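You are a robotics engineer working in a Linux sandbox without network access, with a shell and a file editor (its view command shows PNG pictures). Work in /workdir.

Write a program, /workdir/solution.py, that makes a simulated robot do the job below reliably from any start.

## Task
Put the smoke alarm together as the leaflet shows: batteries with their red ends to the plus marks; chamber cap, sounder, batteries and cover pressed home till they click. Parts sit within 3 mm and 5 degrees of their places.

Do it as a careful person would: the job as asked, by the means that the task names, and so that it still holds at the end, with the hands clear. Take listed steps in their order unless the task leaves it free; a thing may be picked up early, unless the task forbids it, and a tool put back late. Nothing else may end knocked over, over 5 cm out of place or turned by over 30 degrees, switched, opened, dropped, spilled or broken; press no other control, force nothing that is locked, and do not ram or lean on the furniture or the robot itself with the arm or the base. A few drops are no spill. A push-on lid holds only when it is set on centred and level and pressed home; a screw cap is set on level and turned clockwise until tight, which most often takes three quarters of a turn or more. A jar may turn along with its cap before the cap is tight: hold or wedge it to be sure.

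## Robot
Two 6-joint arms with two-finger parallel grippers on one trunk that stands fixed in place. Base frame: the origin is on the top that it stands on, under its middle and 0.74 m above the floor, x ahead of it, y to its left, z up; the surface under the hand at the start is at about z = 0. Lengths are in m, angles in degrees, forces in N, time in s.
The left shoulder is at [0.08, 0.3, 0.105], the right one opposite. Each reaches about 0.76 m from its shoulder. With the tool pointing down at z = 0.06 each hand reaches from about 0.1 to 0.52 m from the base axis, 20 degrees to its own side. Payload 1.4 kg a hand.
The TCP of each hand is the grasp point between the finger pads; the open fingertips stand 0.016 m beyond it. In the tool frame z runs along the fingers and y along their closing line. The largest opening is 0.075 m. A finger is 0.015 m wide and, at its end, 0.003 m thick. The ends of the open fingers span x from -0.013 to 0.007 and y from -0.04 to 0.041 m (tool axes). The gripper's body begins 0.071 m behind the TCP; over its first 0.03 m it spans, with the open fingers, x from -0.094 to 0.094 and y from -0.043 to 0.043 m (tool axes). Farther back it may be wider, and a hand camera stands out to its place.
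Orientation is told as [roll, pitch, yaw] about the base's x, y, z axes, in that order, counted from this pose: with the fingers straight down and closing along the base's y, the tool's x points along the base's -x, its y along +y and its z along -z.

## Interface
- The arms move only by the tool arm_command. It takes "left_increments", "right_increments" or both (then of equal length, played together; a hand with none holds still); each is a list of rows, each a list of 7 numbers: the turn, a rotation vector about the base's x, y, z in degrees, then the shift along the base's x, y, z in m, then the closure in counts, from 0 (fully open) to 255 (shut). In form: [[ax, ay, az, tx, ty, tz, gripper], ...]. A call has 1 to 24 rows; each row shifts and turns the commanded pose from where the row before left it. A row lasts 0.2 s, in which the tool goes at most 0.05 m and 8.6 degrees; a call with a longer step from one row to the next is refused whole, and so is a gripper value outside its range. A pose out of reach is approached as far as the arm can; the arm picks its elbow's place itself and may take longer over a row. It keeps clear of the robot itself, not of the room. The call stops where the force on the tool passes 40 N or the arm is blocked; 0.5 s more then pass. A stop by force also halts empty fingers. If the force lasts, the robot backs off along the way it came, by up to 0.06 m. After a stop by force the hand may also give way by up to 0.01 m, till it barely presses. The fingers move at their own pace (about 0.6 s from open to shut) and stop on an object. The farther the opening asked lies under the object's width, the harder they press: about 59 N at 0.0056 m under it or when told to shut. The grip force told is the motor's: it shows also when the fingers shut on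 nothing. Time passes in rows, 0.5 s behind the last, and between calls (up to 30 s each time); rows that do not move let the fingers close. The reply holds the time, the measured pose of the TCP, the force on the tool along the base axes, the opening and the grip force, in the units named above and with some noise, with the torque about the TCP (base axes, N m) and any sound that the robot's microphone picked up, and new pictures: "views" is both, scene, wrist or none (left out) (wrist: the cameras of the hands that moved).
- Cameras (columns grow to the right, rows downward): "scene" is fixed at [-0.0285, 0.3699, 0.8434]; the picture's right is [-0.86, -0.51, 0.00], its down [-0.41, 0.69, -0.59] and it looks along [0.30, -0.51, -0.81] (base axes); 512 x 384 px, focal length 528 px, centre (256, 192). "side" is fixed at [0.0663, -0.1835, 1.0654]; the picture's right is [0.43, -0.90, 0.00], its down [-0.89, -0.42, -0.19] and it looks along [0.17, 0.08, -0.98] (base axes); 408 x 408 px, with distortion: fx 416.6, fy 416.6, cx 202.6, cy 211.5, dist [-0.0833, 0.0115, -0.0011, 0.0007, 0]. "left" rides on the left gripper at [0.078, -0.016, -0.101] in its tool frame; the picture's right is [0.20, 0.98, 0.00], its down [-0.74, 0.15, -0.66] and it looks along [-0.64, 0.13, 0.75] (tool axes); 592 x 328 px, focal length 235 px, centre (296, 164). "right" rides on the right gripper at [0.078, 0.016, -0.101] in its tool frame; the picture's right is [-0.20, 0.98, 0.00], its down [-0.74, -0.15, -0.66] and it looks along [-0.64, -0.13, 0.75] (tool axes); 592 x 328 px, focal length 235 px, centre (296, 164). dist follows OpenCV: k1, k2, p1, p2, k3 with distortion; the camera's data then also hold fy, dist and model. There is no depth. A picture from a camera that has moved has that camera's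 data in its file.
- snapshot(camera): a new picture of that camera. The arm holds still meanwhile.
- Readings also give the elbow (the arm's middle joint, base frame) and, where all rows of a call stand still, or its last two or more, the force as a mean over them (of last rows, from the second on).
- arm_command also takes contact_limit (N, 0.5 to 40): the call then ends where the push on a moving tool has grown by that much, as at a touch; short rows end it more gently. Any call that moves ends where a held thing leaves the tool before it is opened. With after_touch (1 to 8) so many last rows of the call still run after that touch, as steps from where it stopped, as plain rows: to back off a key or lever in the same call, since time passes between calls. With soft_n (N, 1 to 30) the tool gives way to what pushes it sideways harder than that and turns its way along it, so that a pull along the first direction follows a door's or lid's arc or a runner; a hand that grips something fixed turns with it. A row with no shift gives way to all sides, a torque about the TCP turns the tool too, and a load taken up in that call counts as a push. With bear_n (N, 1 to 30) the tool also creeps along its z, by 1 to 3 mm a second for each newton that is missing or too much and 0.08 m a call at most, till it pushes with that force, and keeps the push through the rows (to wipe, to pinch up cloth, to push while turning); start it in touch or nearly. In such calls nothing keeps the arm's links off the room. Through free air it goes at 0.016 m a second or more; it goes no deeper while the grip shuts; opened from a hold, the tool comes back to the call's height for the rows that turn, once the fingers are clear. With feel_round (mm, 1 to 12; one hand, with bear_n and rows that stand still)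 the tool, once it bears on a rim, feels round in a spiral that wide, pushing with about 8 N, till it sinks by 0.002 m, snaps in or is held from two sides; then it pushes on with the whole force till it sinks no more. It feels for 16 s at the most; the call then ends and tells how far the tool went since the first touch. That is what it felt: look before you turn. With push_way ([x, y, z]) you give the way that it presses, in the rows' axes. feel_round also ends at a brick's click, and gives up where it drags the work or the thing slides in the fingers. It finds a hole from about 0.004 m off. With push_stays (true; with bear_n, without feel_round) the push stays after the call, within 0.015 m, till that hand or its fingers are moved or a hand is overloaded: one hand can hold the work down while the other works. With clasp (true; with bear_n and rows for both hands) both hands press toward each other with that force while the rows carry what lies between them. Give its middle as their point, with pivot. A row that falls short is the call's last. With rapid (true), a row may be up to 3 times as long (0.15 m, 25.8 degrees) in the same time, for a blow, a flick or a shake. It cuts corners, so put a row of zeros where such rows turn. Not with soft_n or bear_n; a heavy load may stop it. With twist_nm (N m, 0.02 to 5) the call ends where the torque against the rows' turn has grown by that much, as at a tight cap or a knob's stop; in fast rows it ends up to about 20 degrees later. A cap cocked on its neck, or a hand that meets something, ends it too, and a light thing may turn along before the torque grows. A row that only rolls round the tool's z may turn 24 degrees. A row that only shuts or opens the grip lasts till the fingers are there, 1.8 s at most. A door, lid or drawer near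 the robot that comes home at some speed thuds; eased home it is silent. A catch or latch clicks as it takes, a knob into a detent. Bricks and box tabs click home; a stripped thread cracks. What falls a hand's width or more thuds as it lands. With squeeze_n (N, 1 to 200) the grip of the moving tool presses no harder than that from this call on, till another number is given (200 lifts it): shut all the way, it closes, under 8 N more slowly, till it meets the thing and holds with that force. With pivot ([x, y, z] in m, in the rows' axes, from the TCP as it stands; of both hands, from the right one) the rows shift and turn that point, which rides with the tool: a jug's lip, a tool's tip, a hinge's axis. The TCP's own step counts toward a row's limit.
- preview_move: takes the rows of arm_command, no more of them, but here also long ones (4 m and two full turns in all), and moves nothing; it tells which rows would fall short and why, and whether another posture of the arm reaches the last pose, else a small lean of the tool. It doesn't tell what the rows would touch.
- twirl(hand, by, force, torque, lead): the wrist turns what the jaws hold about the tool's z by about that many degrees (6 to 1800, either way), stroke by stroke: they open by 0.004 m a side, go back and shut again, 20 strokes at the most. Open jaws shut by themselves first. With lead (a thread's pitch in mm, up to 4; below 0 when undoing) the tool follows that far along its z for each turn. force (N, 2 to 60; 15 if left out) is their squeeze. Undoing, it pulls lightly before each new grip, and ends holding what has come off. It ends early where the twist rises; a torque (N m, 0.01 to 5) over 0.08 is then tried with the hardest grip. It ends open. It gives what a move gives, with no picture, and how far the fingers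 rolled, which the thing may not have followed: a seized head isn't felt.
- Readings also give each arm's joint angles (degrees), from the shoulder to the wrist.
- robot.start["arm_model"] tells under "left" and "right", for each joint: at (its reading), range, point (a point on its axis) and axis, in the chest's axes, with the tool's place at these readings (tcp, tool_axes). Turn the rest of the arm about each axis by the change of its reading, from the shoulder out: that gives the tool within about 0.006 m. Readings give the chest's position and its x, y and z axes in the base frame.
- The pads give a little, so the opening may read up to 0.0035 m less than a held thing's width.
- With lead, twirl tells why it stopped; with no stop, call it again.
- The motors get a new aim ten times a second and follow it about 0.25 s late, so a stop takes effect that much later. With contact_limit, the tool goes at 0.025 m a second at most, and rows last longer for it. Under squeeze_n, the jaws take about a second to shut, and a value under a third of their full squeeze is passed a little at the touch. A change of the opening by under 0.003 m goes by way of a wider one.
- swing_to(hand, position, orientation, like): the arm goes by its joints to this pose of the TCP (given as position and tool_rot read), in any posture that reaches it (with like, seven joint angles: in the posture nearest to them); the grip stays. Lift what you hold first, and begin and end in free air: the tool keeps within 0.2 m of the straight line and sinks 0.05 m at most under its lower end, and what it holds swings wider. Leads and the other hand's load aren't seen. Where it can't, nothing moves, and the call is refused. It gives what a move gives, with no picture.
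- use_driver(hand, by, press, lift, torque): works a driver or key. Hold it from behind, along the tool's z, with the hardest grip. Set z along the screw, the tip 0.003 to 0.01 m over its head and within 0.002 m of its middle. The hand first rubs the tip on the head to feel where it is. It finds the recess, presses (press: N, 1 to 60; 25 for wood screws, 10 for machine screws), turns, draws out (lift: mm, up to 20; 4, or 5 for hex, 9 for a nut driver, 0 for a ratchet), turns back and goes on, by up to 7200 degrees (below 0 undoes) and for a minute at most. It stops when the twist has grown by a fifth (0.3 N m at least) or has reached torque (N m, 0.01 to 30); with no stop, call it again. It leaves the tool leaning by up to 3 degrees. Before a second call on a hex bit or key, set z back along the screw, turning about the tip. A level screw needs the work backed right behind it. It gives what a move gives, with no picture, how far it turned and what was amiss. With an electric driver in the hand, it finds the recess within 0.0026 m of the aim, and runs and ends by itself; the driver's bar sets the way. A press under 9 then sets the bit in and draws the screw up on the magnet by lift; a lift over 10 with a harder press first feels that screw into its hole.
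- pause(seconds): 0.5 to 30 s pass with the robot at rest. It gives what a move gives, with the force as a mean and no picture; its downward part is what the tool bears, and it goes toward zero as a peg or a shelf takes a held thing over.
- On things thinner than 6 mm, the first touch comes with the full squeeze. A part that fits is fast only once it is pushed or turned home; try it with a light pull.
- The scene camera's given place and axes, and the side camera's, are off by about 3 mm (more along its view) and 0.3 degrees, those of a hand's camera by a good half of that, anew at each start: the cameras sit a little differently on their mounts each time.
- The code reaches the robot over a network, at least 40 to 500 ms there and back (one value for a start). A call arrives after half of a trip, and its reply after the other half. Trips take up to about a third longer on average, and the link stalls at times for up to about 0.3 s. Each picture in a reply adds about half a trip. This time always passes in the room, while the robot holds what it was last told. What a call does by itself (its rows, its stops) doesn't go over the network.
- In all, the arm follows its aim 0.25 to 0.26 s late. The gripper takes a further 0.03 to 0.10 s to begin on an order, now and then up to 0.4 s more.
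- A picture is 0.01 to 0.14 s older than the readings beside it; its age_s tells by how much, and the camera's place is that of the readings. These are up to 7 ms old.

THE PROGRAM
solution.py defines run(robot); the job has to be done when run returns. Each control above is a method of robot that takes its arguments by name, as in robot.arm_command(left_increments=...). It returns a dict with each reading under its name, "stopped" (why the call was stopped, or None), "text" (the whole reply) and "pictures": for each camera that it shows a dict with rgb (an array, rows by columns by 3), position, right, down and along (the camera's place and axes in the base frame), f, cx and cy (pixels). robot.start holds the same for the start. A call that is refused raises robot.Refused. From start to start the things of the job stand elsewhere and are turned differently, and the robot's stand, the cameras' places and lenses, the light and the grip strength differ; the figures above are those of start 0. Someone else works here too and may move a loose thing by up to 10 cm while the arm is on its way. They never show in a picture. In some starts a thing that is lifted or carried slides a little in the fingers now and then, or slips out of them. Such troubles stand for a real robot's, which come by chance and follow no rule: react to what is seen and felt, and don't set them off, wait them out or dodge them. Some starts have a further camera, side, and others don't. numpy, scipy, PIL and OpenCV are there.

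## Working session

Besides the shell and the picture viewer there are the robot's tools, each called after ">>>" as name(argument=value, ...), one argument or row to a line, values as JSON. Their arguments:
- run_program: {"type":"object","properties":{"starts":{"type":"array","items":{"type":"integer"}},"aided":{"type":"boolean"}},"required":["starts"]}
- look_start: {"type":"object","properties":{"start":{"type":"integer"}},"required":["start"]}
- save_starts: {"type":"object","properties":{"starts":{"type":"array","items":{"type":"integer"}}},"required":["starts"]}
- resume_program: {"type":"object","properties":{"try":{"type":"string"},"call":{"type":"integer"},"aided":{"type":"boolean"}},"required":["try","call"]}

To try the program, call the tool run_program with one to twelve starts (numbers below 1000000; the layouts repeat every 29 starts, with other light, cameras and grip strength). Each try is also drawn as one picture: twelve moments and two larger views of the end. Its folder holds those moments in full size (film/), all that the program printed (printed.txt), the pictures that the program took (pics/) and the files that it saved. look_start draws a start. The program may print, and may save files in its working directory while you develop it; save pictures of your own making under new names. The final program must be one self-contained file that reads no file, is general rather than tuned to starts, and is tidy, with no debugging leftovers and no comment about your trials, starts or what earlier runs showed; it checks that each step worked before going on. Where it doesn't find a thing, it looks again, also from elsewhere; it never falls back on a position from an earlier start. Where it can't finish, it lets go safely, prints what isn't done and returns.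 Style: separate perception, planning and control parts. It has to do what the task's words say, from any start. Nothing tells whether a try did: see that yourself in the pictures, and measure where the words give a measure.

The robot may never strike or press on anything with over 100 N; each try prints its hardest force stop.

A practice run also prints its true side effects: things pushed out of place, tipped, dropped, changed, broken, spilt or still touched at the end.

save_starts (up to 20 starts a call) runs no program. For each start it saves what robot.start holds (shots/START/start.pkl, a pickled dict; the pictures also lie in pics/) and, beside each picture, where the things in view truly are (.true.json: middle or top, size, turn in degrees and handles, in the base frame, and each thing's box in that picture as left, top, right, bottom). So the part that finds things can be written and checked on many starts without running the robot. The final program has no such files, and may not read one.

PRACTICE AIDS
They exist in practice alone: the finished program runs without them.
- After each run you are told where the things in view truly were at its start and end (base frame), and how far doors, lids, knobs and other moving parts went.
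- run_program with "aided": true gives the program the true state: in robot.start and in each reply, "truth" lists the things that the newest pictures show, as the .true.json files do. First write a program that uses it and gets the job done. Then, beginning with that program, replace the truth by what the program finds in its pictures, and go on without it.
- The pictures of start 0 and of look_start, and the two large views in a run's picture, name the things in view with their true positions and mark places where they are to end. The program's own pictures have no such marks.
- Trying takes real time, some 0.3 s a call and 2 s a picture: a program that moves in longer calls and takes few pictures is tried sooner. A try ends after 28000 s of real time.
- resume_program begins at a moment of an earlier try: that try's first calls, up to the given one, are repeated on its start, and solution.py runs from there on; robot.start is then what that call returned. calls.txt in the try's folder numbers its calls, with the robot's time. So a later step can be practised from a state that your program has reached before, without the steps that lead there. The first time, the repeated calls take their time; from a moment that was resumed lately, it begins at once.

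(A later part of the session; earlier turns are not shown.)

```bash
cd /workdir && cat src/d_planning.py
```

```text
from c_perception import *  # BUILD-DROP


# =============================================================================
# Planning
# =============================================================================

CRUISE = 58.0
NO_LOAD = np.zeros((0, 4))


class Item:
    """A loose thing and what is known of it.

    T is its pose, or None while that is unknown; doubt tells how far off that may be, and
    trust how well the pictures bear it out. The trace is where it last showed clearly. Misses are
    places where it was sought in vain, failures are postures in which it could not be taken up or put in.
    """

    def __init__(self, thing):
        self.thing, self.T, self.trust, self.doubt = thing, None, 0.0, np.inf
        self.fitted, self.slipped, self.trace, self.misses, self.failures = False, False, [], [], []

    @property
    def perched(self):
        """Whether it has slipped out of a hand and landed on something."""
        return self.slipped and self.T is not None and self.T[Z, 3] > 4

    def lose(self, last_pose):
        self.T, self.trust = None, 0.0
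        self.misses.append(last_pose)

    def seen(self, T, trust, doubt):
        if self.T is not None and self.thing.round:
            T = standing(*T[:2, 3], heading(self.T[:3, X]), T[Z, 3])
        self.T, self.trust, self.doubt = T, trust, doubt
        self.trace = [T] if trust > 0.62 else self.trace


class Bench:
    """What is known of the room."""

    def __init__(self, arms):
        self.arms, self.base, self.leaflet = arms, None, None
        self.rest = Item(BATTERY_REST)
        self.items = [Item(part) for part, _, _ in STEPS] + [self.rest]

    def take_stock(self, views):
        """Brings the leaflet and the loose items up to date with new views."""
        perched = [solid for item in self.items if item.perched for solid in placed(item.thing.solids, item.T)]
        views = [view.behind(ROBOT_FEET + placed(self.assembly().solids, self.base) + perched) for view in views]
        if self.leaflet is None:
            self.leaflet = find_leaflet(views, self.base)
        else:
            near = [view for view in views if view.doubt(apply(self.leaflet, SHEET[:3, 3])) < 9]
            T, share = fit(near, LEAFLET, self.leaflet, (5, 5, 0.01, 0.01, 0.01, 1.5), (8, 5, 3, 2))
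            self.leaflet = T if share > 0.7 else self.leaflet
        for view in views:
            self.match_up(view.behind([self.easel()]))

    def match_up(self, view):
        """Pairs the things that a view shows with the loose items, moving those that were believed elsewhere."""
        loose = [item for item in self.items if not (item.fitted or item.perched or any(item is arm.item for arm in self.arms))]
        due = [item for item in loose if item.T is not None and view.sees(apply(item.T, item.thing.corners)).mean() > 0.8]
        strays = []
        for thing, T, rating in find_things(view, self.base, [item.thing for item in loose]):
            doubt = view.doubt(T[:3, 3])
            near = [item for item in loose if item.thing is thing and item.T is not None
                    and distance(item.T, T) < 12 + doubt + item.doubt]
            if near:
                item = min(near, key=lambda item: distance(item.T, T))
                loose.remove(item)
                item.seen(T if doubt < item.doubt + 2 else item.T, max(rating, item.trust), min(doubt, item.doubt))
            else:
                strays.append((thing, T, rating, doubt))
        for item in set(due) & set(loose):
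            item.trust -= 0.3
        for thing, T, rating, doubt in strays:
            item = min((item for item in loose if item.thing is thing), key=lambda item: item.trust)
            if rating > item.trust and (doubt < 7 or all(distance(T, miss) > 20 for miss in item.misses)):
                loose.remove(item)
                item.seen(T, rating, doubt)

    def fitted(self):
        return [item for item in self.items if item.fitted]

    def assembly(self):
        """The base with all that has been fitted to it, as one thing."""
        members = [(BASE, np.eye(4))] + [(item.thing, inv(self.base) @ item.T) for item in self.fitted()]
        return Thing("alarm", [solid for thing, T in members for solid in placed(thing.solids, T)],
                     lambda eye: np.vstack([moved(thing.outline(apply(inv(T), eye)), T)
                                            for thing, T in members if thing in (BASE, CIRCUIT)]))

    def seat(self, host, place):
        return next((item.T for item in self.fitted() if item.thing is host), self.base) @ shift(*place)

    def easel(self):
        """The leaflet's easel, or all the room that it may take up while it has not been seen."""
        return ANY_EASEL.at(self.base) if self.leaflet is None else LEAFLET.solids[0].at(self.leaflet)

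    def solids(self, *without):
        """The base and all items."""
        return placed(BASE.solids, self.base) + [solid for item in self.items if item not in without and item.T is not None
                                                 for solid in placed(item.thing.solids, item.T)]

    def clearance(self, arm, joints, opening=None, load=None, without=None):
        """The gap between an arm and everything else, with the other arm parked, for each row of joint angles."""
        opening = arm.opening if opening is None else opening
        centres, radii, links = arm.balls(joints, opening, load)
        gaps = centres[..., Z] - radii + np.where(radii < 12, 10, 0)
        for solid, margin in zip(placed(WALLS, self.base) + [self.easel()], (0, np.where(links < 2, -20, 0), 10)):
            gaps = np.minimum(gaps, solid.clearance(centres) - radii - margin)
        gaps, hand, big = np.minimum(gaps.min(-1), 2 * arm.body_room(joints, opening, load) - 3), links >= 2, radii > 11
        low, high = centres[..., hand, :].reshape(-1, 3).min(0) - 90, centres[..., hand, :].reshape(-1, 3).max(0) + 90
        for solids, balls in ((ROBOT_FEET, ~big), (self.solids(without), hand)):
            for solid in solids:
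                if (solid.corners.max(0) > low).all() and (solid.corners.min(0) < high).all():
                    gaps = np.minimum(gaps, (solid.clearance(centres[..., balls, :]) - radii[balls]).min(-1))
        other = next(other for other in self.arms if other is not arm)
        theirs, sizes, _ = other.balls(other.home, OPENING, NO_LOAD)
        apart = norm(centres[..., radii > 9, None, :] - theirs[sizes > 9], axis=-1) - radii[radii > 9, None] - sizes[sizes > 9]
        return np.minimum(gaps, apart.min((-1, -2)) - 20)


def load_balls(part, T):
    """Balls that cover the underside of a part at T, and points all over the rest of it."""
    grid = np.mgrid[-72:73:18, -72:73:18].reshape(2, -1).T
    inner = np.c_[grid, np.ones(len(grid))]
    inner = inner[np.min([solid.clearance(inner) for solid in part.solids], 0) < 0]
    hull = part.corners[ConvexHull(part.corners).vertices]
    points = np.vstack([hull[hull[:, Z] < 3], hull[hull[:, Z] >= 3][::3]])
    return np.vstack([np.c_[apply(T, inner + (0, 0, 9.5)), np.full(len(inner), 10.5)],
                      np.c_[apply(T, points), np.zeros(len(points))]])


def between(start, end, step=2.5):
    count = int(np.abs((end - start) * (1, 1, 1, 0.7, 0.7, 0.35)).max() / step) + 1
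    return start + (end - start) * np.linspace(0, 1, count + 1)[:, None]


def through(waypoints):
    return np.vstack([between(a, b, 0.5) for a, b in zip(waypoints, waypoints[1:])])


def leaning(arm, tools, most=30):
    """Joint angles for tool poses, each leaning outward as little as brings it within reach."""
    tools = np.asarray(tools)
    across = turn(Z, heading(apply(tools, -np.array(TCP_OFFSET)) - shoulder(arm.side)))[..., :3, Y]
    joints = arm.solve(tools)
    for lean in range(3, most + 1, 3):
        short = joint_room(joints, slice(1, 4)) <= 4
        if short.any():
            joints = np.where(short[..., None], arm.solve(nudged(tools, np.concatenate([0 * across, -lean * across], -1))), joints)
    return joints


def underside(arm, joints):
    """The height of the lowest point of the hand and its load."""
    centres, radii, links = arm.balls(joints)
    return (centres[..., Z] - radii)[..., links >= 2].min(-1)


def withdrawn(arm, joints, radii, height):
    """The joint angles with the hand brought between two radii and its underside up to the height, or None."""
    T = arm.tool_at(joints)
    way = (apply(T, -np.array(TCP_OFFSET)) - shoulder(arm.side)) * (1, 1, 0)
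    T = shift(*way * (np.clip(norm(way), *radii) / norm(way) - 1)) @ T
    for _ in range(2):
        T = shift(z=max(0, height - underside(arm, joints))) @ T
        joints = leaning(arm, T)
        if joint_room(joints) < 1:
            return None
    return joints


def drifts(bench, arm):
    """Steps aside that go with a rise, best first: none, unless that leads along the robot's body."""
    steps = np.vstack([(0, 0, 18)] + [ring_points(radius, 18, 8) for radius in (9, 20, 36)])
    paths = leaning(arm, pose(position=steps[:, None] * np.linspace(0, 1, 6)[:, None]) @ arm.tool)
    gaps = bench.clearance(arm, np.nan_to_num(paths))
    merit = np.minimum(np.nan_to_num(arm.body_room(paths)), 14).mean(1) - 0.04 * norm(steps[:, :2], axis=1)
    merit += np.minimum(gaps.min(1) - min(gaps[0, 0] - 1, 6), 0)
    return steps[np.argsort(-merit)[:5]] * (1, 1, 0)


def ascent(bench, arm, joints, drift=(0, 0, 0)):
    """Waypoints from a posture upward, as far as the way is free, and the gap at each."""
    rises = np.arange(0, 127, 6)
    column = leaning(arm, shift(*np.outer(drift[:2], np.minimum(rises / 18, 1)), rises) @ arm.tool_at(joints))
    column[0] = joints
    column = column[np.cumprod(np.r_[1, joint_room(column[1:]) > 1]) > 0]
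    gaps = bench.clearance(arm, column)
    free = np.cumprod(gaps > min(gaps[0] - 3, 3)) > 0
    return column[free], gaps[free]


def headroom(bench, arm, joints, margin, drift=(0, 0, 0)):
    """Waypoints from a posture upward, as far as it takes for the hand to be well clear."""
    column, gaps = ascent(bench, arm, joints, drift)
    merit = np.minimum(gaps, margin + 2) + np.minimum(underside(arm, column) - CRUISE, 0)
    return column[:np.argmax(merit > merit.max() - 1) + 1]


def finger_room(bench, arm, opening):
    """Waypoints upward, as far as it takes for the fingers to go to an opening without brushing anything."""
    column, gaps = ascent(bench, arm, arm.joints)[0], 8
    for width in np.linspace(arm.opening, opening, 5):
        centres, radii, links = arm.balls(column, width)
        for solid in bench.solids():
            gaps = np.minimum(gaps, (solid.clearance(centres) - radii)[:, links == links.max()].min(1))
    return column[:np.argmax(gaps > gaps.max() - 1) + 1]


def crossings(bench, arm, ends, margin):
    """Sets of joint waypoints between two postures that lead over anything loose, the most direct first."""
    gaps, heights, known = bench.clearance(arm, ends), underside(arm, ends), {}

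    def free(a, b):
        key = (a.tobytes(), b.tobytes())
        if key not in known:
            path = between(a, b)
            away = np.abs(path[:, None] - ends).max(-1)
            known[key] = ((underside(arm, path) >= np.minimum(CRUISE - 2, (heights - 2 + away).min(-1))).all()
                          and (bench.clearance(arm, path) >= np.minimum(margin, (gaps - 2 + 0.3 * away).min(-1))).all())
        return known[key]

    def way_out(joints, radii, height):
        via = withdrawn(arm, joints, radii, height)
        for corner in (joints, withdrawn(arm, joints, (0, 999), height), withdrawn(arm, joints, radii, 0)):
            if via is not None and corner is not None and free(joints, corner) and free(corner, via):
                return [corner, via]

    options = [((least, most), height) for least in (0, 170) for most in (999, 380, 320, 260, 210, 170)
               for height in (0, 66, 80, 100, 125, 155)]
    for radii, height in sorted(options, key=lambda option: option[1] + max(0, 400 - option[0][1]) / 3 - option[0][0] / 99):
        out, back = way_out(ends[0], radii, height), way_out(ends[1], radii, height)
        if out and back:
            a, b = out[-1], back[-1]
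            for corner in (a, np.r_[a[0], b[1:]], np.r_[b[0], a[1:]]):
                if free(a, corner) and free(corner, b):
                    yield out + [corner] + back[::-1]
    vias = np.random.default_rng(0).uniform((-40, -45, 60, 0, 90, -100), (110, 30, 150, 40, 90, 100), (400, 6))
    vias[:, 3] += 180 - vias[:, 1] - vias[:, 2] - 10
    vias = vias[joint_room(vias) > 3]
    vias = vias[bench.clearance(arm, vias) > margin]
    firsts, lasts = ([via for via in vias[np.argsort(norm(vias - end, axis=1))[:60]] if free(end, via)][:12] for end in ends)
    for a, b in sorted(((a, b) for a in firsts for b in lasts), key=lambda pair: norm(pair[0] - pair[1])):
        if free(a, b):
            yield [a, b]


def plan_routes(bench, arm, goal, margin, barred):
    """Routes from where the arm is to the goal, each as legs of joint waypoints: up, across and down.

    None leads through a posture that is on the barred list by the time it is drawn.
    """
    def open_way(waypoints):
        return all(np.abs(through(waypoints) - posture).max(1).min() > 0.5 for posture in barred)

    down = headroom(bench, arm, goal, margin)[::-1]
    for drift in drifts(bench, arm):
        up = headroom(bench, arm, arm.joints, margin, drift)
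        for vias in crossings(bench, arm, np.array([up[-1], down[0]]), margin):
            corners = [up[-1]] + vias + [down[0]]
            legs = [up] + [np.array(pair) for pair in zip(corners, corners[1:])] + [down]
            if open_way(np.vstack(legs)):
                yield [leg for leg in legs if np.abs(leg[0] - leg[-1]).max() > 0.05]
            if not open_way([arm.aim, *up]):
                break


def viewpoints(bench, arm, target, distances, margin):
    """Reachable joint angles from which the wrist camera sees the target clear of the fingers."""
    bearing = heading(target - shoulder(arm.side))
    grid = np.meshgrid(np.arange(-100, 101, 25), (-10, 0, 15, 30, 45), distances, (-25, 0, 25))
    spin, pitch, distance, aside = (axis.ravel() for axis in grid)
    R = turn(Z, bearing) @ turn(Y, -pitch) @ tool_down(spin)
    sight = (arm.mount @ turn(Y, aside) @ turn(X, 14))[:, :3, Z]
    tools = pose(R[:, :3, :3], target) @ pose(position=-arm.mount[:3, 3] - distance[:, None] * sight)
    joints = arm.solve(tools)
    joints = joints[joint_room(joints) > 5]
    joints = joints[underside(arm, joints) > CRUISE]
    return joints[bench.clearance(arm, joints) > margin] if len(joints) else joints


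def next_viewpoint(arm, options, target, visited):
    """The option that shows the target well and differs most from the postures visited."""
    cameras = arm.tool_at(options) @ arm.mount
    merit = -0.25 * np.abs(norm(cameras[:, :3, 3] - target, axis=1) - (190 if arm.sightings else 250))
    merit -= 0.5 * np.abs(apply(inv(cameras), target)[:, X])
    if visited:
        merit += norm((options[:, None] - visited) * (1, 1, 1, 1, 1, 0.5), axis=-1).min(1)
    else:
        merit -= 0.3 * np.abs(options[:, 5])
    return options[np.argmax(merit)]


def table_spots(bench):
    """Places all over the part of the table where loose things may lie."""
    spots = apply(bench.base, np.c_[scattered((-360, -560), (330, 560), 700), np.full(700, 8)])
    fixtures = placed(BASE.solids, bench.base) + ROBOT_FEET + [bench.easel()]
    return spots[np.min([solid.clearance(spots) for solid in fixtures], 0) > 0]


def in_sight(bench, arm, joints, spots):
    """Which spots the wrist camera shows well from a posture."""
    tool = arm.tool_at(joints)
    local = apply(inv(tool @ arm.mount), spots)
    blockers = placed(hand_solids(OPENING), tool) + [BASE.solids[0].at(bench.base), bench.easel()] + ROBOT_FEET
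    return ((np.abs(local[:, :2]) < local[:, Z:] * (1.05, 0.55)).all(1) & (norm(local, axis=1) < 450)
            & ~hidden(apply(tool, arm.mount[:3, 3]), spots, blockers, 8))


def lookout(bench, arm, spots, weights):
    """The posture from which the wrist camera shows most of the weighted spots."""
    random = np.random.default_rng()
    targets = spots[np.argsort(-weights * random.random(len(spots)) / (200 + norm(spots - shoulder(arm.side), axis=1)))]
    choices = filter(len, (viewpoints(bench, arm, target, (220, 280, 350), 18) for target in targets))
    options = [joints for choice in islice(choices, 6) for joints in random.permutation(choice)[:15]]
    if not options:
        raise Blocked("there is no place for the %s camera to look from" % arm.name)
    return max(options, key=lambda joints: weights @ in_sight(bench, arm, joints, spots))


def ease(bench, arm, item, tools, opening, slack=0):
    """How easily each tool pose is reached from above; -inf where it is out of the question."""
    merit = np.full(len(tools), -np.inf)
    joints = arm.solve(tools)
    for rise, lean in ((0, 0), (15, 6), (CRUISE, 30)):
        chosen = np.flatnonzero(merit > -np.inf if rise else joint_room(joints) > 3 - slack)
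        if len(chosen):
            above = leaning(arm, shift(z=rise) @ tools[chosen], lean)
            gaps = bench.clearance(arm, np.nan_to_num(above), opening, NO_LOAD, item)
            rating = (np.minimum(gaps, 7) + np.minimum(joint_room(joints[chosen]), 12) / 3 - 0.015 * np.abs(joints[chosen, 5])
                      + np.minimum(guard_room(np.nan_to_num(above), opening) - 16, 0))
            rating[(gaps < 1.5 - slack) | (joint_room(above) <= 3 - slack)] = -np.inf
            merit[chosen] = np.minimum(merit[chosen], rating) if rise else rating
    return merit


def best_spin(bench, arm, item, T, grip, rooms):
    """The merit, pose and opening with which a part at T is best taken up or let go."""
    best = (-np.inf, T, 0)
    for room in rooms:
        opening, poses = min(grip.span + room, OPENING), T @ item.thing.spins
        merits = ease(bench, arm, item, poses @ grip.T, opening) - (rooms[0] - room) / 3
        for failed in item.failures:
            merits -= 12 * np.exp(-(norm(arm.solve(poses @ grip.T) - failed, axis=1) / 15) ** 2)
        k = np.argmax(np.nan_to_num(merits, nan=-np.inf))
        best = max(best, (merits[k], poses[k], opening), key=lambda choice: choice[0])
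        if best[0] > 7:
            break
    return best


class Transfer:
    """A way for an arm to take an item from where it lies to a goal: its seat, or another place on the table."""

    def __init__(self, arm, item, grip, start, opening, merit, goal=None):
        self.arm, self.item, self.grip, self.start, self.opening = arm, item, grip, start, opening
        self.merit, self.goal, self.final = merit, goal, False


def plan_picks(bench, arm, item, T, rank):
    """The ways to take up an item that lies at T with grips up to a rank, best first."""
    picks = []
    for grip in item.thing.grips:
        if grip.rank <= rank:
            merit, start, opening = best_spin(bench, arm, item, T, grip, (24, 16, 10))
            picks += [Transfer(arm, item, grip, start, opening, merit - grip.cost)] * bool(merit > -np.inf)
    return sorted(picks, key=lambda pick: -pick.merit)


def still_possible(bench, plan):
    """Whether a planned pick can be made where the item has turned out to lie."""
    return ease(bench, plan.arm, plan.item, (plan.item.T @ plan.grip.T)[None], plan.opening, slack=2)[0] > -np.inf


def still_fits(bench, plan):
    """Whether a held part can be taken to its goal as it has turned out to sit in the fingers."""
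    hold = inv(plan.arm.held)
    return (norm(gap(plan.grip.closed.T, hold)[3:]) < 8
            or ease(bench, plan.arm, plan.item, (plan.goal @ hold)[None], plan.grip.width + 7, slack=2)[0] > -np.inf)


def plan_transfer(bench, picks, goal):
    """The best of the picks that also lets the item be put at the goal, or None."""
    best = None
    for pick in picks:
        if best is None or pick.merit + 11 > best.merit:
            merit, T, _ = best_spin(bench, pick.arm, pick.item, goal, pick.grip.closed, (7,))
            if merit > -np.inf and (best is None or pick.merit + merit > best.merit):
                best = Transfer(pick.arm, pick.item, pick.grip, pick.start, pick.opening, pick.merit + merit, T)
    return best


def free_spots(bench, arm, item, origin):
    """Places on the table near the base with room for an item, those best in the arm's reach and nearest the origin first."""
    x, y = (axis.ravel() for axis in np.meshgrid(np.arange(-280, 141, 35), np.arange(-420, 421, 35)))
    spots = apply(bench.base, np.c_[x, y, np.full(len(x), 3)])
    room = np.min([solid.clearance(spots) for solid in bench.solids(item) + ROBOT_FEET + [bench.easel()]], 0) - item.thing.radius
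    cost = (np.abs(norm((spots - shoulder(arm.side))[:, :2], axis=1) - 300) + 0.4 * norm(spots - origin[:3, 3], axis=1)
            - 2 * np.minimum(room, 40))
    return [spot[:2] for spot, free in zip(spots[np.argsort(cost)], room[np.argsort(cost)]) if free > 15]


def resting_places(bench, plan):
    """Poses in which a held part can be put down, the handiest first."""
    places = [plan.start] + [standing(*spot, yaw) for spot in free_spots(bench, plan.arm, plan.item, plan.start)[:5]
                             for yaw in ([0] if plan.item.thing.round else (0, 90, 180, 270))]
    hold = copy(plan.grip.closed)
    hold.T = inv(plan.arm.held)
    choices = [best_spin(bench, plan.arm, plan.item, T, hold, (7,)) for T in places]
    return [T for merit, T, _ in sorted(choices, key=lambda choice: -min(choice[0], 9)) if merit > -np.inf]


def plan_relay(bench, arm, item, seat, least):
    """A transfer by either arm to a place from which the given arm can take the item to its seat.

    Both transfers must have more than the least merit.
    """
    for rank in (ROUGH, AWKWARD):
        picks = [pick for carrier in bench.arms for pick in plan_picks(bench, carrier, item, item.T, rank)]
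        if any(pick.merit > 2 for pick in picks):
            break
    for pick in picks:
        pick.merit += 4 * (pick.arm is arm)
    picks = sorted(picks, key=lambda pick: -pick.merit)[:6]
    plans = []
    for spot in free_spots(bench, arm, item, item.T)[:30] if picks else []:
        for yaw in [0] if item.thing.round else range(0, 360, 45):
            T = standing(*spot, yaw)
            first = plan_transfer(bench, picks, T)
            second = first and plan_transfer(bench, plan_picks(bench, arm, item, T, FINE)[:3], seat)
            if second and min(first.merit, second.merit) > least:
                plans.append((first.merit + second.merit, first))
        if len(plans) > 1:
            break
    return max(plans, key=lambda plan: plan[0])[1] if plans else None


def plan_next(bench, arm, item, seat):
    """The transfer that takes an item to its seat or, failing that, nearer to it; or None."""
    plan = plan_transfer(bench, plan_picks(bench, arm, item, item.T, FINE), seat)
    if plan is None:
        return plan_relay(bench, arm, item, seat, -np.inf)
    plan.final = True
    return plan.merit < 7 and plan_relay(bench, arm, item, seat, plan.merit + 6) or plan


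def plan_nearby(bench, arm, item, seat):
    """The same for an item that seems out of reach, but may prove to lie a little aside once the hand is over it."""
    told = item.T
    for step in ring_points(min(item.doubt + 12, 28), 0, 8):
        item.T = shift(*step) @ told
        plan, item.T = plan_next(bench, arm, item, seat), told
        if plan:
            return plan
```

```bash
cd /workdir && cat src/b_things.py && cat tmp/drop_test.py && cat src/notes.py
```

```text
from a_geometry import *  # BUILD-DROP


# =============================================================================
# What the things look like
# =============================================================================
# An outline is an array with one row for each sample of an edge: its point, the
# edge's direction, a direction across it, and weights on red, green and blue that
# grow that way (all zero where any change of colour will do).

ANY, LIGHTER, GREENER, REDDER, BLUER, WOODIER, BROWNER = (
    (0, 0, 0), (0, 1, 0), (-0.7, 1, -0.3), (1, -1, 0), (0, 0, 1), (0.7, 0.3, -1), (0.7, 0, -1))


def samples(points, along, across, change):
    return np.hstack(np.broadcast_arrays(points, along, across, change)).astype(float)


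def line(start, end, across, count, change=ANY, spare=0.12):
    start, way = np.array(start, float), np.subtract(end, start)
    points = start + way * np.linspace(spare, 1 - spare, count)[:, None]
    return samples(points, way / norm(way), across, change)


def rectangle(x, y, half_x, half_y, z, count, change=ANY, spare=0.12):
    """Its colour change is the one met going outward."""
    corners = [(x + a * half_x, y + b * half_y, z) for a, b in ((1, -1), (1, 1), (-1, 1), (-1, -1))]
    ways = ((1, 0, 0), (0, 1, 0), (-1, 0, 0), (0, -1, 0))
    return np.vstack([line(corners[k], corners[(k + 1) % 4], ways[k], count, change, spare)
                      for k in range(4)])


def circle(radius, z, count, change=ANY, x=0.0, y=0.0):
    """Its colour change is the one met going outward."""
    out = ring_points(1, 0, count)
    return samples(out * radius + (x, y, z), np.cross((0, 0, 1), out), out, change)


def facing(outline, eye):
    return ((eye - outline[:, :3]) * outline[:, 6:9]).sum(1) > 0


def near(outline, eye):
    return outline[facing(outline, eye)]


def far(outline, eye):
    return outline[~facing(outline, eye)]


def flanks(radius, zs, eye, count, change=ANY, x=0.0, y=0.0):
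    """The two lines along which an upright cylinder stands out from what lies behind it."""
    way = eye - (x, y, 0)
    spread = np.degrees(np.arccos(min(1, radius / norm(way[:2]))))
    outs = [turn(Z, heading(way) + k * spread)[:3, X] for k in (-1, 1)]
    return np.vstack([line(*[out * radius + (x, y, z) for z in zs], out, count, change) for out in outs])


def silhouette(radius, zs, eye, count, change=ANY, x=0.0, y=0.0):
    return np.vstack([near(circle(radius, zs[0], count, change, x, y), eye),
                      far(circle(radius, zs[1], count, change, x, y), eye),
                      flanks(radius, zs, eye, int((zs[1] - zs[0]) / 3), change, x, y)])


def moved(outline, T):
    R = T[:3, :3].T
    return np.hstack([apply(T, outline[:, :3]), outline[:, 3:6] @ R, outline[:, 6:9] @ R, outline[:, 9:]])


def less(change):
    return -np.array(change)


class Thing:
    """A rigid thing: its coloured solids and its outline as seen from an eye in its own frame."""

    def __init__(self, name, solids, outline=None, round=False):
        self.name, self.solids, self.outline, self.round = name, solids, outline, round
        self.corners = np.vstack([np.zeros(3)] + [solid.corners for solid in solids])
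        self.height, self.radius = self.corners[:, Z].max(), norm(self.corners[:, :2], axis=1).max()


def fingers_outline(eye):
    edges = []
    for k in (-1, 1):
        for start, end, across, count in (
                ((8.5, 1.4, 11.1), (8.5, 4.9, -8), (0, k, 0), 12), ((8.5, 5, -12), (8.4, 21, -50), (0, k, 0), 12),
                ((8.5, 0.6, 11.1), (8.5, 2.4, 11.1), (0, 0, 1), 4), ((-4.6, -1, 10), (-20.1, -0.7, -7), (-1, 0, 0), 8),
                ((-21.9, -0.4, -9), (-45.8, 1.2, -36), (-1, 0, 0), 8)):
            edges.append(line(*(np.array([start, end]) + (0, OPENING / 2, 0)) * (1, k, 1), across, count))
    return np.vstack(edges)


OPEN_FINGERS = Thing("fingers", [], fingers_outline)

# The base: origin on the table under the middle of the white dish, plus marks toward -y.
BOARD_HALF, BOARD_TOP, FLANGE, FLOOR, RIM, BAY_X = (87.2, 109.1), 18.3, 22.3, 27.7, 30.8, 44.0
PINS = ((-15, -12), (15, 46))
BOLTS = [(x, y) for x in (-73, 73) for y in (-94.9, 94.9)]


def base_outline(eye):
    rim = circle(66.8, RIM, 90, less(BLUER))
    steepness = ((rim[:, :3] - eye) * rim[:, 6:9]).sum(1) / (eye[Z] - RIM)
    edges = [far(rectangle(0, 0, *BOARD_HALF, BOARD_TOP, 36, less(WOODIER), 0.04), eye),
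             near(rectangle(0, 0, *BOARD_HALF, 0.4, 16, less(WOODIER), 0.04), eye), rim[steepness > 0.45],
             far(circle(71.4, FLANGE, 90, WOODIER), eye), near(circle(71.4, BOARD_TOP, 90, WOODIER), eye)]
    edges += [far(circle(5.1, 23.3, 6, WOODIER, x, y), eye) for x, y in BOLTS] * 3
    for x in (-BAY_X, BAY_X):
        strip = np.vstack([rectangle(x, -10, 5.8, 6, FLOOR, 5, LIGHTER), rectangle(x, 5, 5.8, 9, FLOOR, 7, LIGHTER)])
        plus = rectangle(np.copysign(38.27, x), -36.45, 5.3, 5.3, FLOOR, 5, LIGHTER)
        edges += [strip[strip[:, 6] != 0], plus, line((x - 6, -3.1, FLOOR), (x + 6, -3.1, FLOOR), (0, -1, 0), 5, REDDER)]
    return np.vstack(edges)


BASE = Thing("base", [block((-87.2, 87.2), (-109.1, 109.1), (0, BOARD_TOP), "wood"),
                      drum(69, (BOARD_TOP, FLOOR - 0.2), "white")]
             + [block((x - 10, x + 10), (y - 3, y + 3), (FLOOR, 40)) for x in (-BAY_X, BAY_X) for y in (-17.6, 17.6)]
             + [block((x - 6, x + 6), (y - 2, y + 2), (FLOOR, 45)) for x in (-BAY_X, BAY_X) for y in (-26.5, 26.5)]
             + [block((x - 6, x + 6), (-15, 15), (FLOOR - 1, FLOOR)) for x in (-BAY_X, BAY_X)]
             + [drum(2.4, (FLOOR, 40), x=x, y=y) for x, y in PINS], base_outline)


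def tool_down(yaw, pitch=0):
    """The tool's orientation; a positive pitch swings the fingers away from the camera."""
    return turn(Z, yaw) @ turn(Y, -np.asarray(pitch)) @ DOWN


# A fine grip will put a part in; a rough one only moves it to another place on the table,
# and an awkward one does so where no other will.
FINE, ROUGH, AWKWARD = range(3)


class Grip:
    """A way to hold a part: where the fingertips go, how wide it is there, and how the tool stands.

    Fingers that come with a roll, with a skew or off to one side swing the part along as they
    close, and the grip then becomes a plain one. In a centred grip, fingers that slant reach a
    little farther, so that their pads, rather than their tips, straddle the place.
    """

    def __init__(self, tips, width, centred, yaw, pitch, roll=0, skew=0, aside=0, rank=FINE, cost=0):
        self.tips, self.width, self.rank = np.array(tips, float), width, rank
        self.span = (width + 8 * abs(np.sin(np.radians(skew)))) / np.cos(np.radians(skew)) + 2 * abs(aside)
        askew = shift(*tips) @ turn(Z, yaw + skew) @ turn(X, roll) @ shift(y=aside)
        farther = centred * np.interp(pitch, (-40, -20, 0, 20, 40), (-6, -3.5, 0, 1, 4))
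        self.T = askew @ shift(farther) @ tool_down(0, pitch) @ shift(-3, 0, -FINGERTIP)
        self.swing = askew @ turn(Z, -yaw) @ shift(*-self.tips)
        self.closed = Grip(tips, width, centred, yaw, pitch) if roll or skew or aside else self
        self.cost = cost + 0.3 * min(abs(pitch), 30) + 0.1 * (abs(roll) + abs(skew) + abs(aside)) + 2 * rank


def grips(tips, width, yaws=(0,), rank=FINE, rolls=(0,), skews=(0,), aside=0, centred=True, cost=0):
    return [Grip(tips, width, centred, yaw, pitch, roll, skew, aside, max(rank, abs(pitch) // 10 - 2), cost)
            for yaw, roll, skew, pitch in product(yaws, rolls, skews, range(-40, 41, 10))]


def disc_grips(height, width):
    """The grips on a flat round part, which slides on the table when one finger meets it first."""
    aside = (OPENING - 10 - width) / 2
    return grips((0, 0, height), width) + [
        grip for k in (-1, 1) for z, roll, cost in ((height, 0, 2), (6.5, -6, 5))
        for grip in grips((0, 0, z), width, rank=AWKWARD, rolls=(k * roll,), aside=k * aside, cost=cost)]


class Part(Thing):
    """A part of the alarm, with its origin under its middle, and how it is handled.

    lead_in: how far over its seat it first meets something; catch: how far over its seat
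    it may come to rest when it has found its way in; bedding: the push that sets it level after its click.
    """

    def __init__(self, name, solids, outline, grips, lead_in, catch, clicks=False, bedding=0, round=True):
        super().__init__(name, solids, outline, round)
        self.grips, self.lead_in, self.catch, self.clicks, self.bedding = grips, lead_in, catch, clicks, bedding
        self.spins = turn(Z, np.arange(0, 360, 15 if round else 360))
        self.in_hand = self.in_place = self

    def on_any_ground(self):
        """The part as it looks against something other than the table."""
        return Thing(self.name, self.solids, lambda eye: self.outline(eye) * np.repeat((1, 0), (9, 3)))


CHAMBER_Y, POST_Y = -32.0, 32.0
CHIPS = ((-16, 14.45, 3.5), (-15, 1.45, 4.5), (14, 8.45, 5.5), (15, -4.55, 2.5))


def circuit_outline(eye):
    return np.vstack([far(rectangle(0, 0, 21, 53, 2, 22, less(GREENER), 0.05), eye),
                      near(rectangle(0, 0, 21, 53, 1.5, 22, less(GREENER), 0.05), eye),
                      *[circle(3.05, 2, 10, GREENER, x, y) for x, y in PINS],
                      circle(12.3, 26, 36, LIGHTER, y=CHAMBER_Y), far(circle(15.5, 24, 30, y=CHAMBER_Y), eye),
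                      near(circle(18.7, 2, 30, GREENER, y=CHAMBER_Y), eye),
                      far(rectangle(0, 0, 7.05, 7.05, 6.2, 4, GREENER), eye),
                      far(circle(4.9, 6.8, 16, less(REDDER), y=POST_Y), eye)]
                     + [rectangle(x, y, 2, half, 3.1, 2, GREENER, 0.3) for x, y, half in CHIPS])


CIRCUIT = Part("circuit board",
               [block((-21, 21), (-53, 53), (0, 2), "green"), drum(15.5, (2, 24), "dark", y=CHAMBER_Y),
                drum(13.5, (24, 26), "dark", y=CHAMBER_Y), drum(18.7, (2, 7), "dark", y=CHAMBER_Y),
                block((-7, 7), (-7, 7), (2, 6.2)), drum(3.5, (6, 17)), drum(4.9, (2, 7), y=POST_Y)],
               circuit_outline,
               grips((0, CHAMBER_Y, 12), 31, np.r_[-135:-44:15]) + grips((0, CHAMBER_Y, 12), 31, np.r_[45:136:15], cost=2)
               + grips((0, CHAMBER_Y, 18), 31, np.r_[-30:31:15, 150:211:15], ROUGH)
               + grips((0, 0, 3), 14, (90,), AWKWARD) + grips((0, POST_Y, 3), 10, np.r_[0:360:30], AWKWARD),
               lead_in=9, catch=4, round=False)


def screen_outline(eye):
    return np.vstack([near(circle(18.95, 0, 50, BROWNER), eye), far(circle(18.9, 9.4, 50, BROWNER), eye),
                      circle(16, 9.7, 50, less(BROWNER))])


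SCREEN = Part("insect screen", [drum(18.9, (0, 9), "dark"), drum(18.9, (9, 9.5), "glint"), drum(15.5, (9, 9.6))],
              screen_outline, disc_grips(2, 38), lead_in=19, catch=6)

CAP = Part("chamber cap", [drum(18.8, (0, 10.7), "dark"), drum(17.5, (10, 12), "dark")],
           lambda eye: silhouette(18.9, (0, 10.75), eye, 60, (1.4, 0.6, -2)),
           disc_grips(3.5, 38), lead_in=10, catch=5, clicks=True)


def screen_rim(eye):
    rim = circle(16, 9.7, 70, LIGHTER)
    return rim[rim[:, 6:8] @ eye[:2] > 0.3 * norm(eye[:2])]


SCREEN.in_hand, SCREEN.in_place = SCREEN.on_any_ground(), Thing(SCREEN.name, [], screen_rim)
CAP.in_hand = CAP.in_place = CAP.on_any_ground()

SOUNDER = Part("sounder", [drum(15, (0, 15), "cream"), drum(14, (15, 16), "cream"), drum(3.9, (15, 16.1))],
               lambda eye: np.vstack([silhouette(15.05, (0, 14.95), eye, 50), circle(3.87, 16.15, 20, BLUER)]),
               disc_grips(4, 30), lead_in=6, catch=3.5, clicks=True)

PLUNGER = Part("plunger", [drum(8, (0, 41), "red"), drum(6.3, (41, 43), "red")],
               lambda eye: silhouette(8, (0, 41), eye, 30, less(REDDER)), grips((0, 0, 22), 16), lead_in=11, catch=5)

# A battery lies along its y, with the red end toward -y.
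CELL_AXES = shift(z=7.3) @ turn(X, 90)
# Turned by this, it has its blue length where it was and its red end on the other side.
END_FOR_END = shift(y=11.95) @ turn(Z, 180)


def battery_outline(eye):
    eye = apply(inv(CELL_AXES), eye)
    ends = [(11.8, (1, 0, -1), near), (23.75, less(REDDER), near), (-23.75, (-1, 0, 1), near if eye[Z] > -24 else far)]
    edges = [flanks(7.3, (-23, 11), eye, 14, less(BLUER)), flanks(7.3, (12, 23), eye, 4, less(REDDER))]
    for z, change, seen in ends + [(23.75, (1, 0, -1), far)] * int(eye[Z] > 24):
        edges.append(seen(circle(7.3, z, 24, change), eye))
        edges[-1][:, 6:9] = (0, 0, 1)
    return moved(np.vstack(edges), CELL_AXES)


# It is put in with the fingers a little off its middle, which keeps their sloping backs off the cradles of the bay.
BATTERY = Part("battery", placed([drum(7.3, (-23.75, 11.8), "blue"), drum(7.3, (11.8, 23.75), "red")], CELL_AXES),
               battery_outline,
               grips((0, 2, 2.5), 14.5, (-90,)) + grips((0, -2, 2.5), 14.5, (90,))
               + grips((0, -1, 3), 50, (0, 180), ROUGH, centred=False)
               + [grip for y in (-14, 14) for grip in grips((0, y, 2.5), 14.5, (-90, 90), ROUGH, centred=False)
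                  + grips((0, y, 4), 14.5, (-90, 90), AWKWARD, (-10, 0, 10), (-32, -16, 0, 16, 32), centred=False)],
               lead_in=15, catch=9, clicks=True, bedding=18, round=False)


def cover_outline(eye):
    top = circle(71, 37.8, 100, less(BLUER))
    return np.vstack([top if norm(eye[:2]) < 90 else far(top, eye),
                      far(circle(26.9, 52.2, 50, less(LIGHTER)), eye), near(circle(9.05, 54, 24, LIGHTER), eye)])


COVER = Part("cover", [drum(71, (0, 30)), drum(71, (30, 37.8), "white"), drum(69, (37, 40), "white"),
                       drum(26.9, (40, 52), "white"), drum(25, (52, 53.9), "white"), drum(9, (53, 54))],
             cover_outline, grips((0, 0, 42), 54), lead_in=12, catch=6.5, clicks=True)

# The steps of the leaflet: each part, and its seat on the base or on the circuit board.
STEPS = ((CIRCUIT, BASE, (0, 0, 30.7)), (SCREEN, CIRCUIT, (0, CHAMBER_Y, 7)), (CAP, CIRCUIT, (0, CHAMBER_Y, 16.5)),
         (SOUNDER, CIRCUIT, (0, POST_Y, 2)), (PLUNGER, CIRCUIT, (0, 0, 6.2)),
         (BATTERY, BASE, (BAY_X, 1, 29.8)), (BATTERY, BASE, (-BAY_X, 1, 29.8)), (COVER, BASE, (0, 0, FLANGE)))

# The leaflet leans on an easel that faces its -x. The sheet's own x runs up its slope.
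SHEET = shift(-96.4, 0, 5.4) @ turn(Y, -60)


def leaflet_outline(eye):
    return moved(np.vstack([line((0, -210.4, 0), (0, 210.4, 0), (1, 0, 0), 40, LIGHTER, 0.02)]
                           + [line((0, y, 0), (297, y, 0), (0, -y / 210, 0), 24, LIGHTER, 0.02) for y in (-210.4, 210.4)]), SHEET)


LEAFLET = Thing("leaflet", [Solid([(x, y, z) for y in (-210, 210) for x, z in ((-96, 0), (-96, 5), (54, 265), (97, 0))])],
                leaflet_outline)

# Fields on the sheet: from and to along x, from and to along y, and whether they are light or dark.
PRINT = ((2, 9, -205, 205, 1), (12, 85, 162, 205, 1), (12, 75, -52, 40, 1), (12, 85, -205, -150, 1), (275, 292, -205, -15, 1),
         (14, 76, -141, -60, -1), (18, 72, 60, 140, -1), (200, 248, 110, 185, -1), (186, 228, -198, -4, -1),
         (98, 138, 4, 196, -1), (-8, -30, -205, -70, -1), (-8, -30, -70, 70, -1), (-8, -30, 70, 205, -1))

BATTERY_REST = Thing("battery rest", [block((-34, 34), (-35, 35), (0, 6), "dark"), block((-25, 25), (-28, 28), (6, 11), "dark")])

# The loose things in the order in which they are looked for: their main colour, the size
# and the height of its patch, and the least rating that counts as a find.
HALLMARKS = {COVER: ("white", 65, 38, 0.42), BATTERY: ("blue", 12, 10, 0.36), CIRCUIT: ("green", 30, 2, 0.36),
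             BATTERY_REST: ("dark", 38, 6, 0.48), SOUNDER: ("cream", 15, 11, 0.38), PLUNGER: ("red", 12, 25, 0.5),
             SCREEN: ("glint", 26, 9, 0.475), CAP: ("dark", 19, 9, 0.44)}

# The surroundings in the frame of the base, and the robot's fixed parts in its own.
ANY_EASEL = Solid([(x, y, z) for y in (-370, 370) for x, z in ((105, 0), (220, 267), (425, 267), (425, 0))])
WALLS = [block((425, 900), (-2000, 2000), (0, 2000)), block((-2000, 2000), (610, 900), (0, 2000))]
ROBOT_FEET = [drum(60, (0, 70)), Solid(np.vstack([ring_points(42, 60, 8), ring_points(52, 600, 8, x=-220)]))] + [
    solid for y in (-300, 300) for solid in (drum(44, (0, 110), x=60, y=y), block((24, 96), (y - 100, y + 100), (0, 2)))]
import sys,os; sys.path.insert(0,'/workdir')
from devrun import *
import f_job
def run(robot):
    s=int(os.getcwd().split('start')[-1]);rng=np.random.default_rng(s+1000*int(os.getcwd().split('/')[-1][:3]))
    todo={CIRCUIT:[rng.uniform(20,130)],BATTERY:[rng.uniform(45,115),rng.uniform(45,115)],COVER:[rng.uniform(70,165)]}
    f_job.ATTEMPTS=7
    insert,follow,install=Job.insert,Arm.follow,Job.install;state={}
    def new_install(job,part,*a):
        state['d']=todo[part].pop() if todo.get(part) else None
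        try: install(job,part,*a)
        except Setback as e:
            say('GAVE UP',e);job.recover()
            if part is CIRCUIT: raise
    def new_insert(job,plan):
        state['job']=job if state['d'] else None
        try: return insert(job,plan)
        finally: state['job']=None
    def new_follow(arm,legs):
        job=state.get('job')
        if not job: return follow(arm,legs)
        d,state['d'],state['job']=state['d'],None,None
        P=through(np.vstack(legs));pos=(inv(job.bench.base)@arm.tool_at(P)@arm.held)[:,:3,3];r=norm(pos[:,:2],axis=1)
        k=max(np.argmax(r<max(d,r.min()+2)),np.argmax(pos[:,2]>min(55,pos[:,2].max()-1)))
        follow(arm,[P[:k+2]]);say('DROP',arm.item.thing.name,pos[k].round())
        item,arm.item=arm.item,None;arm.grip(min(arm.opening+8,75));arm.grip(0);arm.item=item
        raise Setback('dropped on purpose')
    Job.insert,Arm.follow,Job.install=new_insert,new_follow,new_install
    import io,contextlib
    with contextlib.redirect_stdout(io.StringIO()): drive(robot)
"dev only: lines with note( are dropped by build.py"
HOOK=[None]
def note(*a):
    if HOOK[0]: HOOK[0](*a)
```

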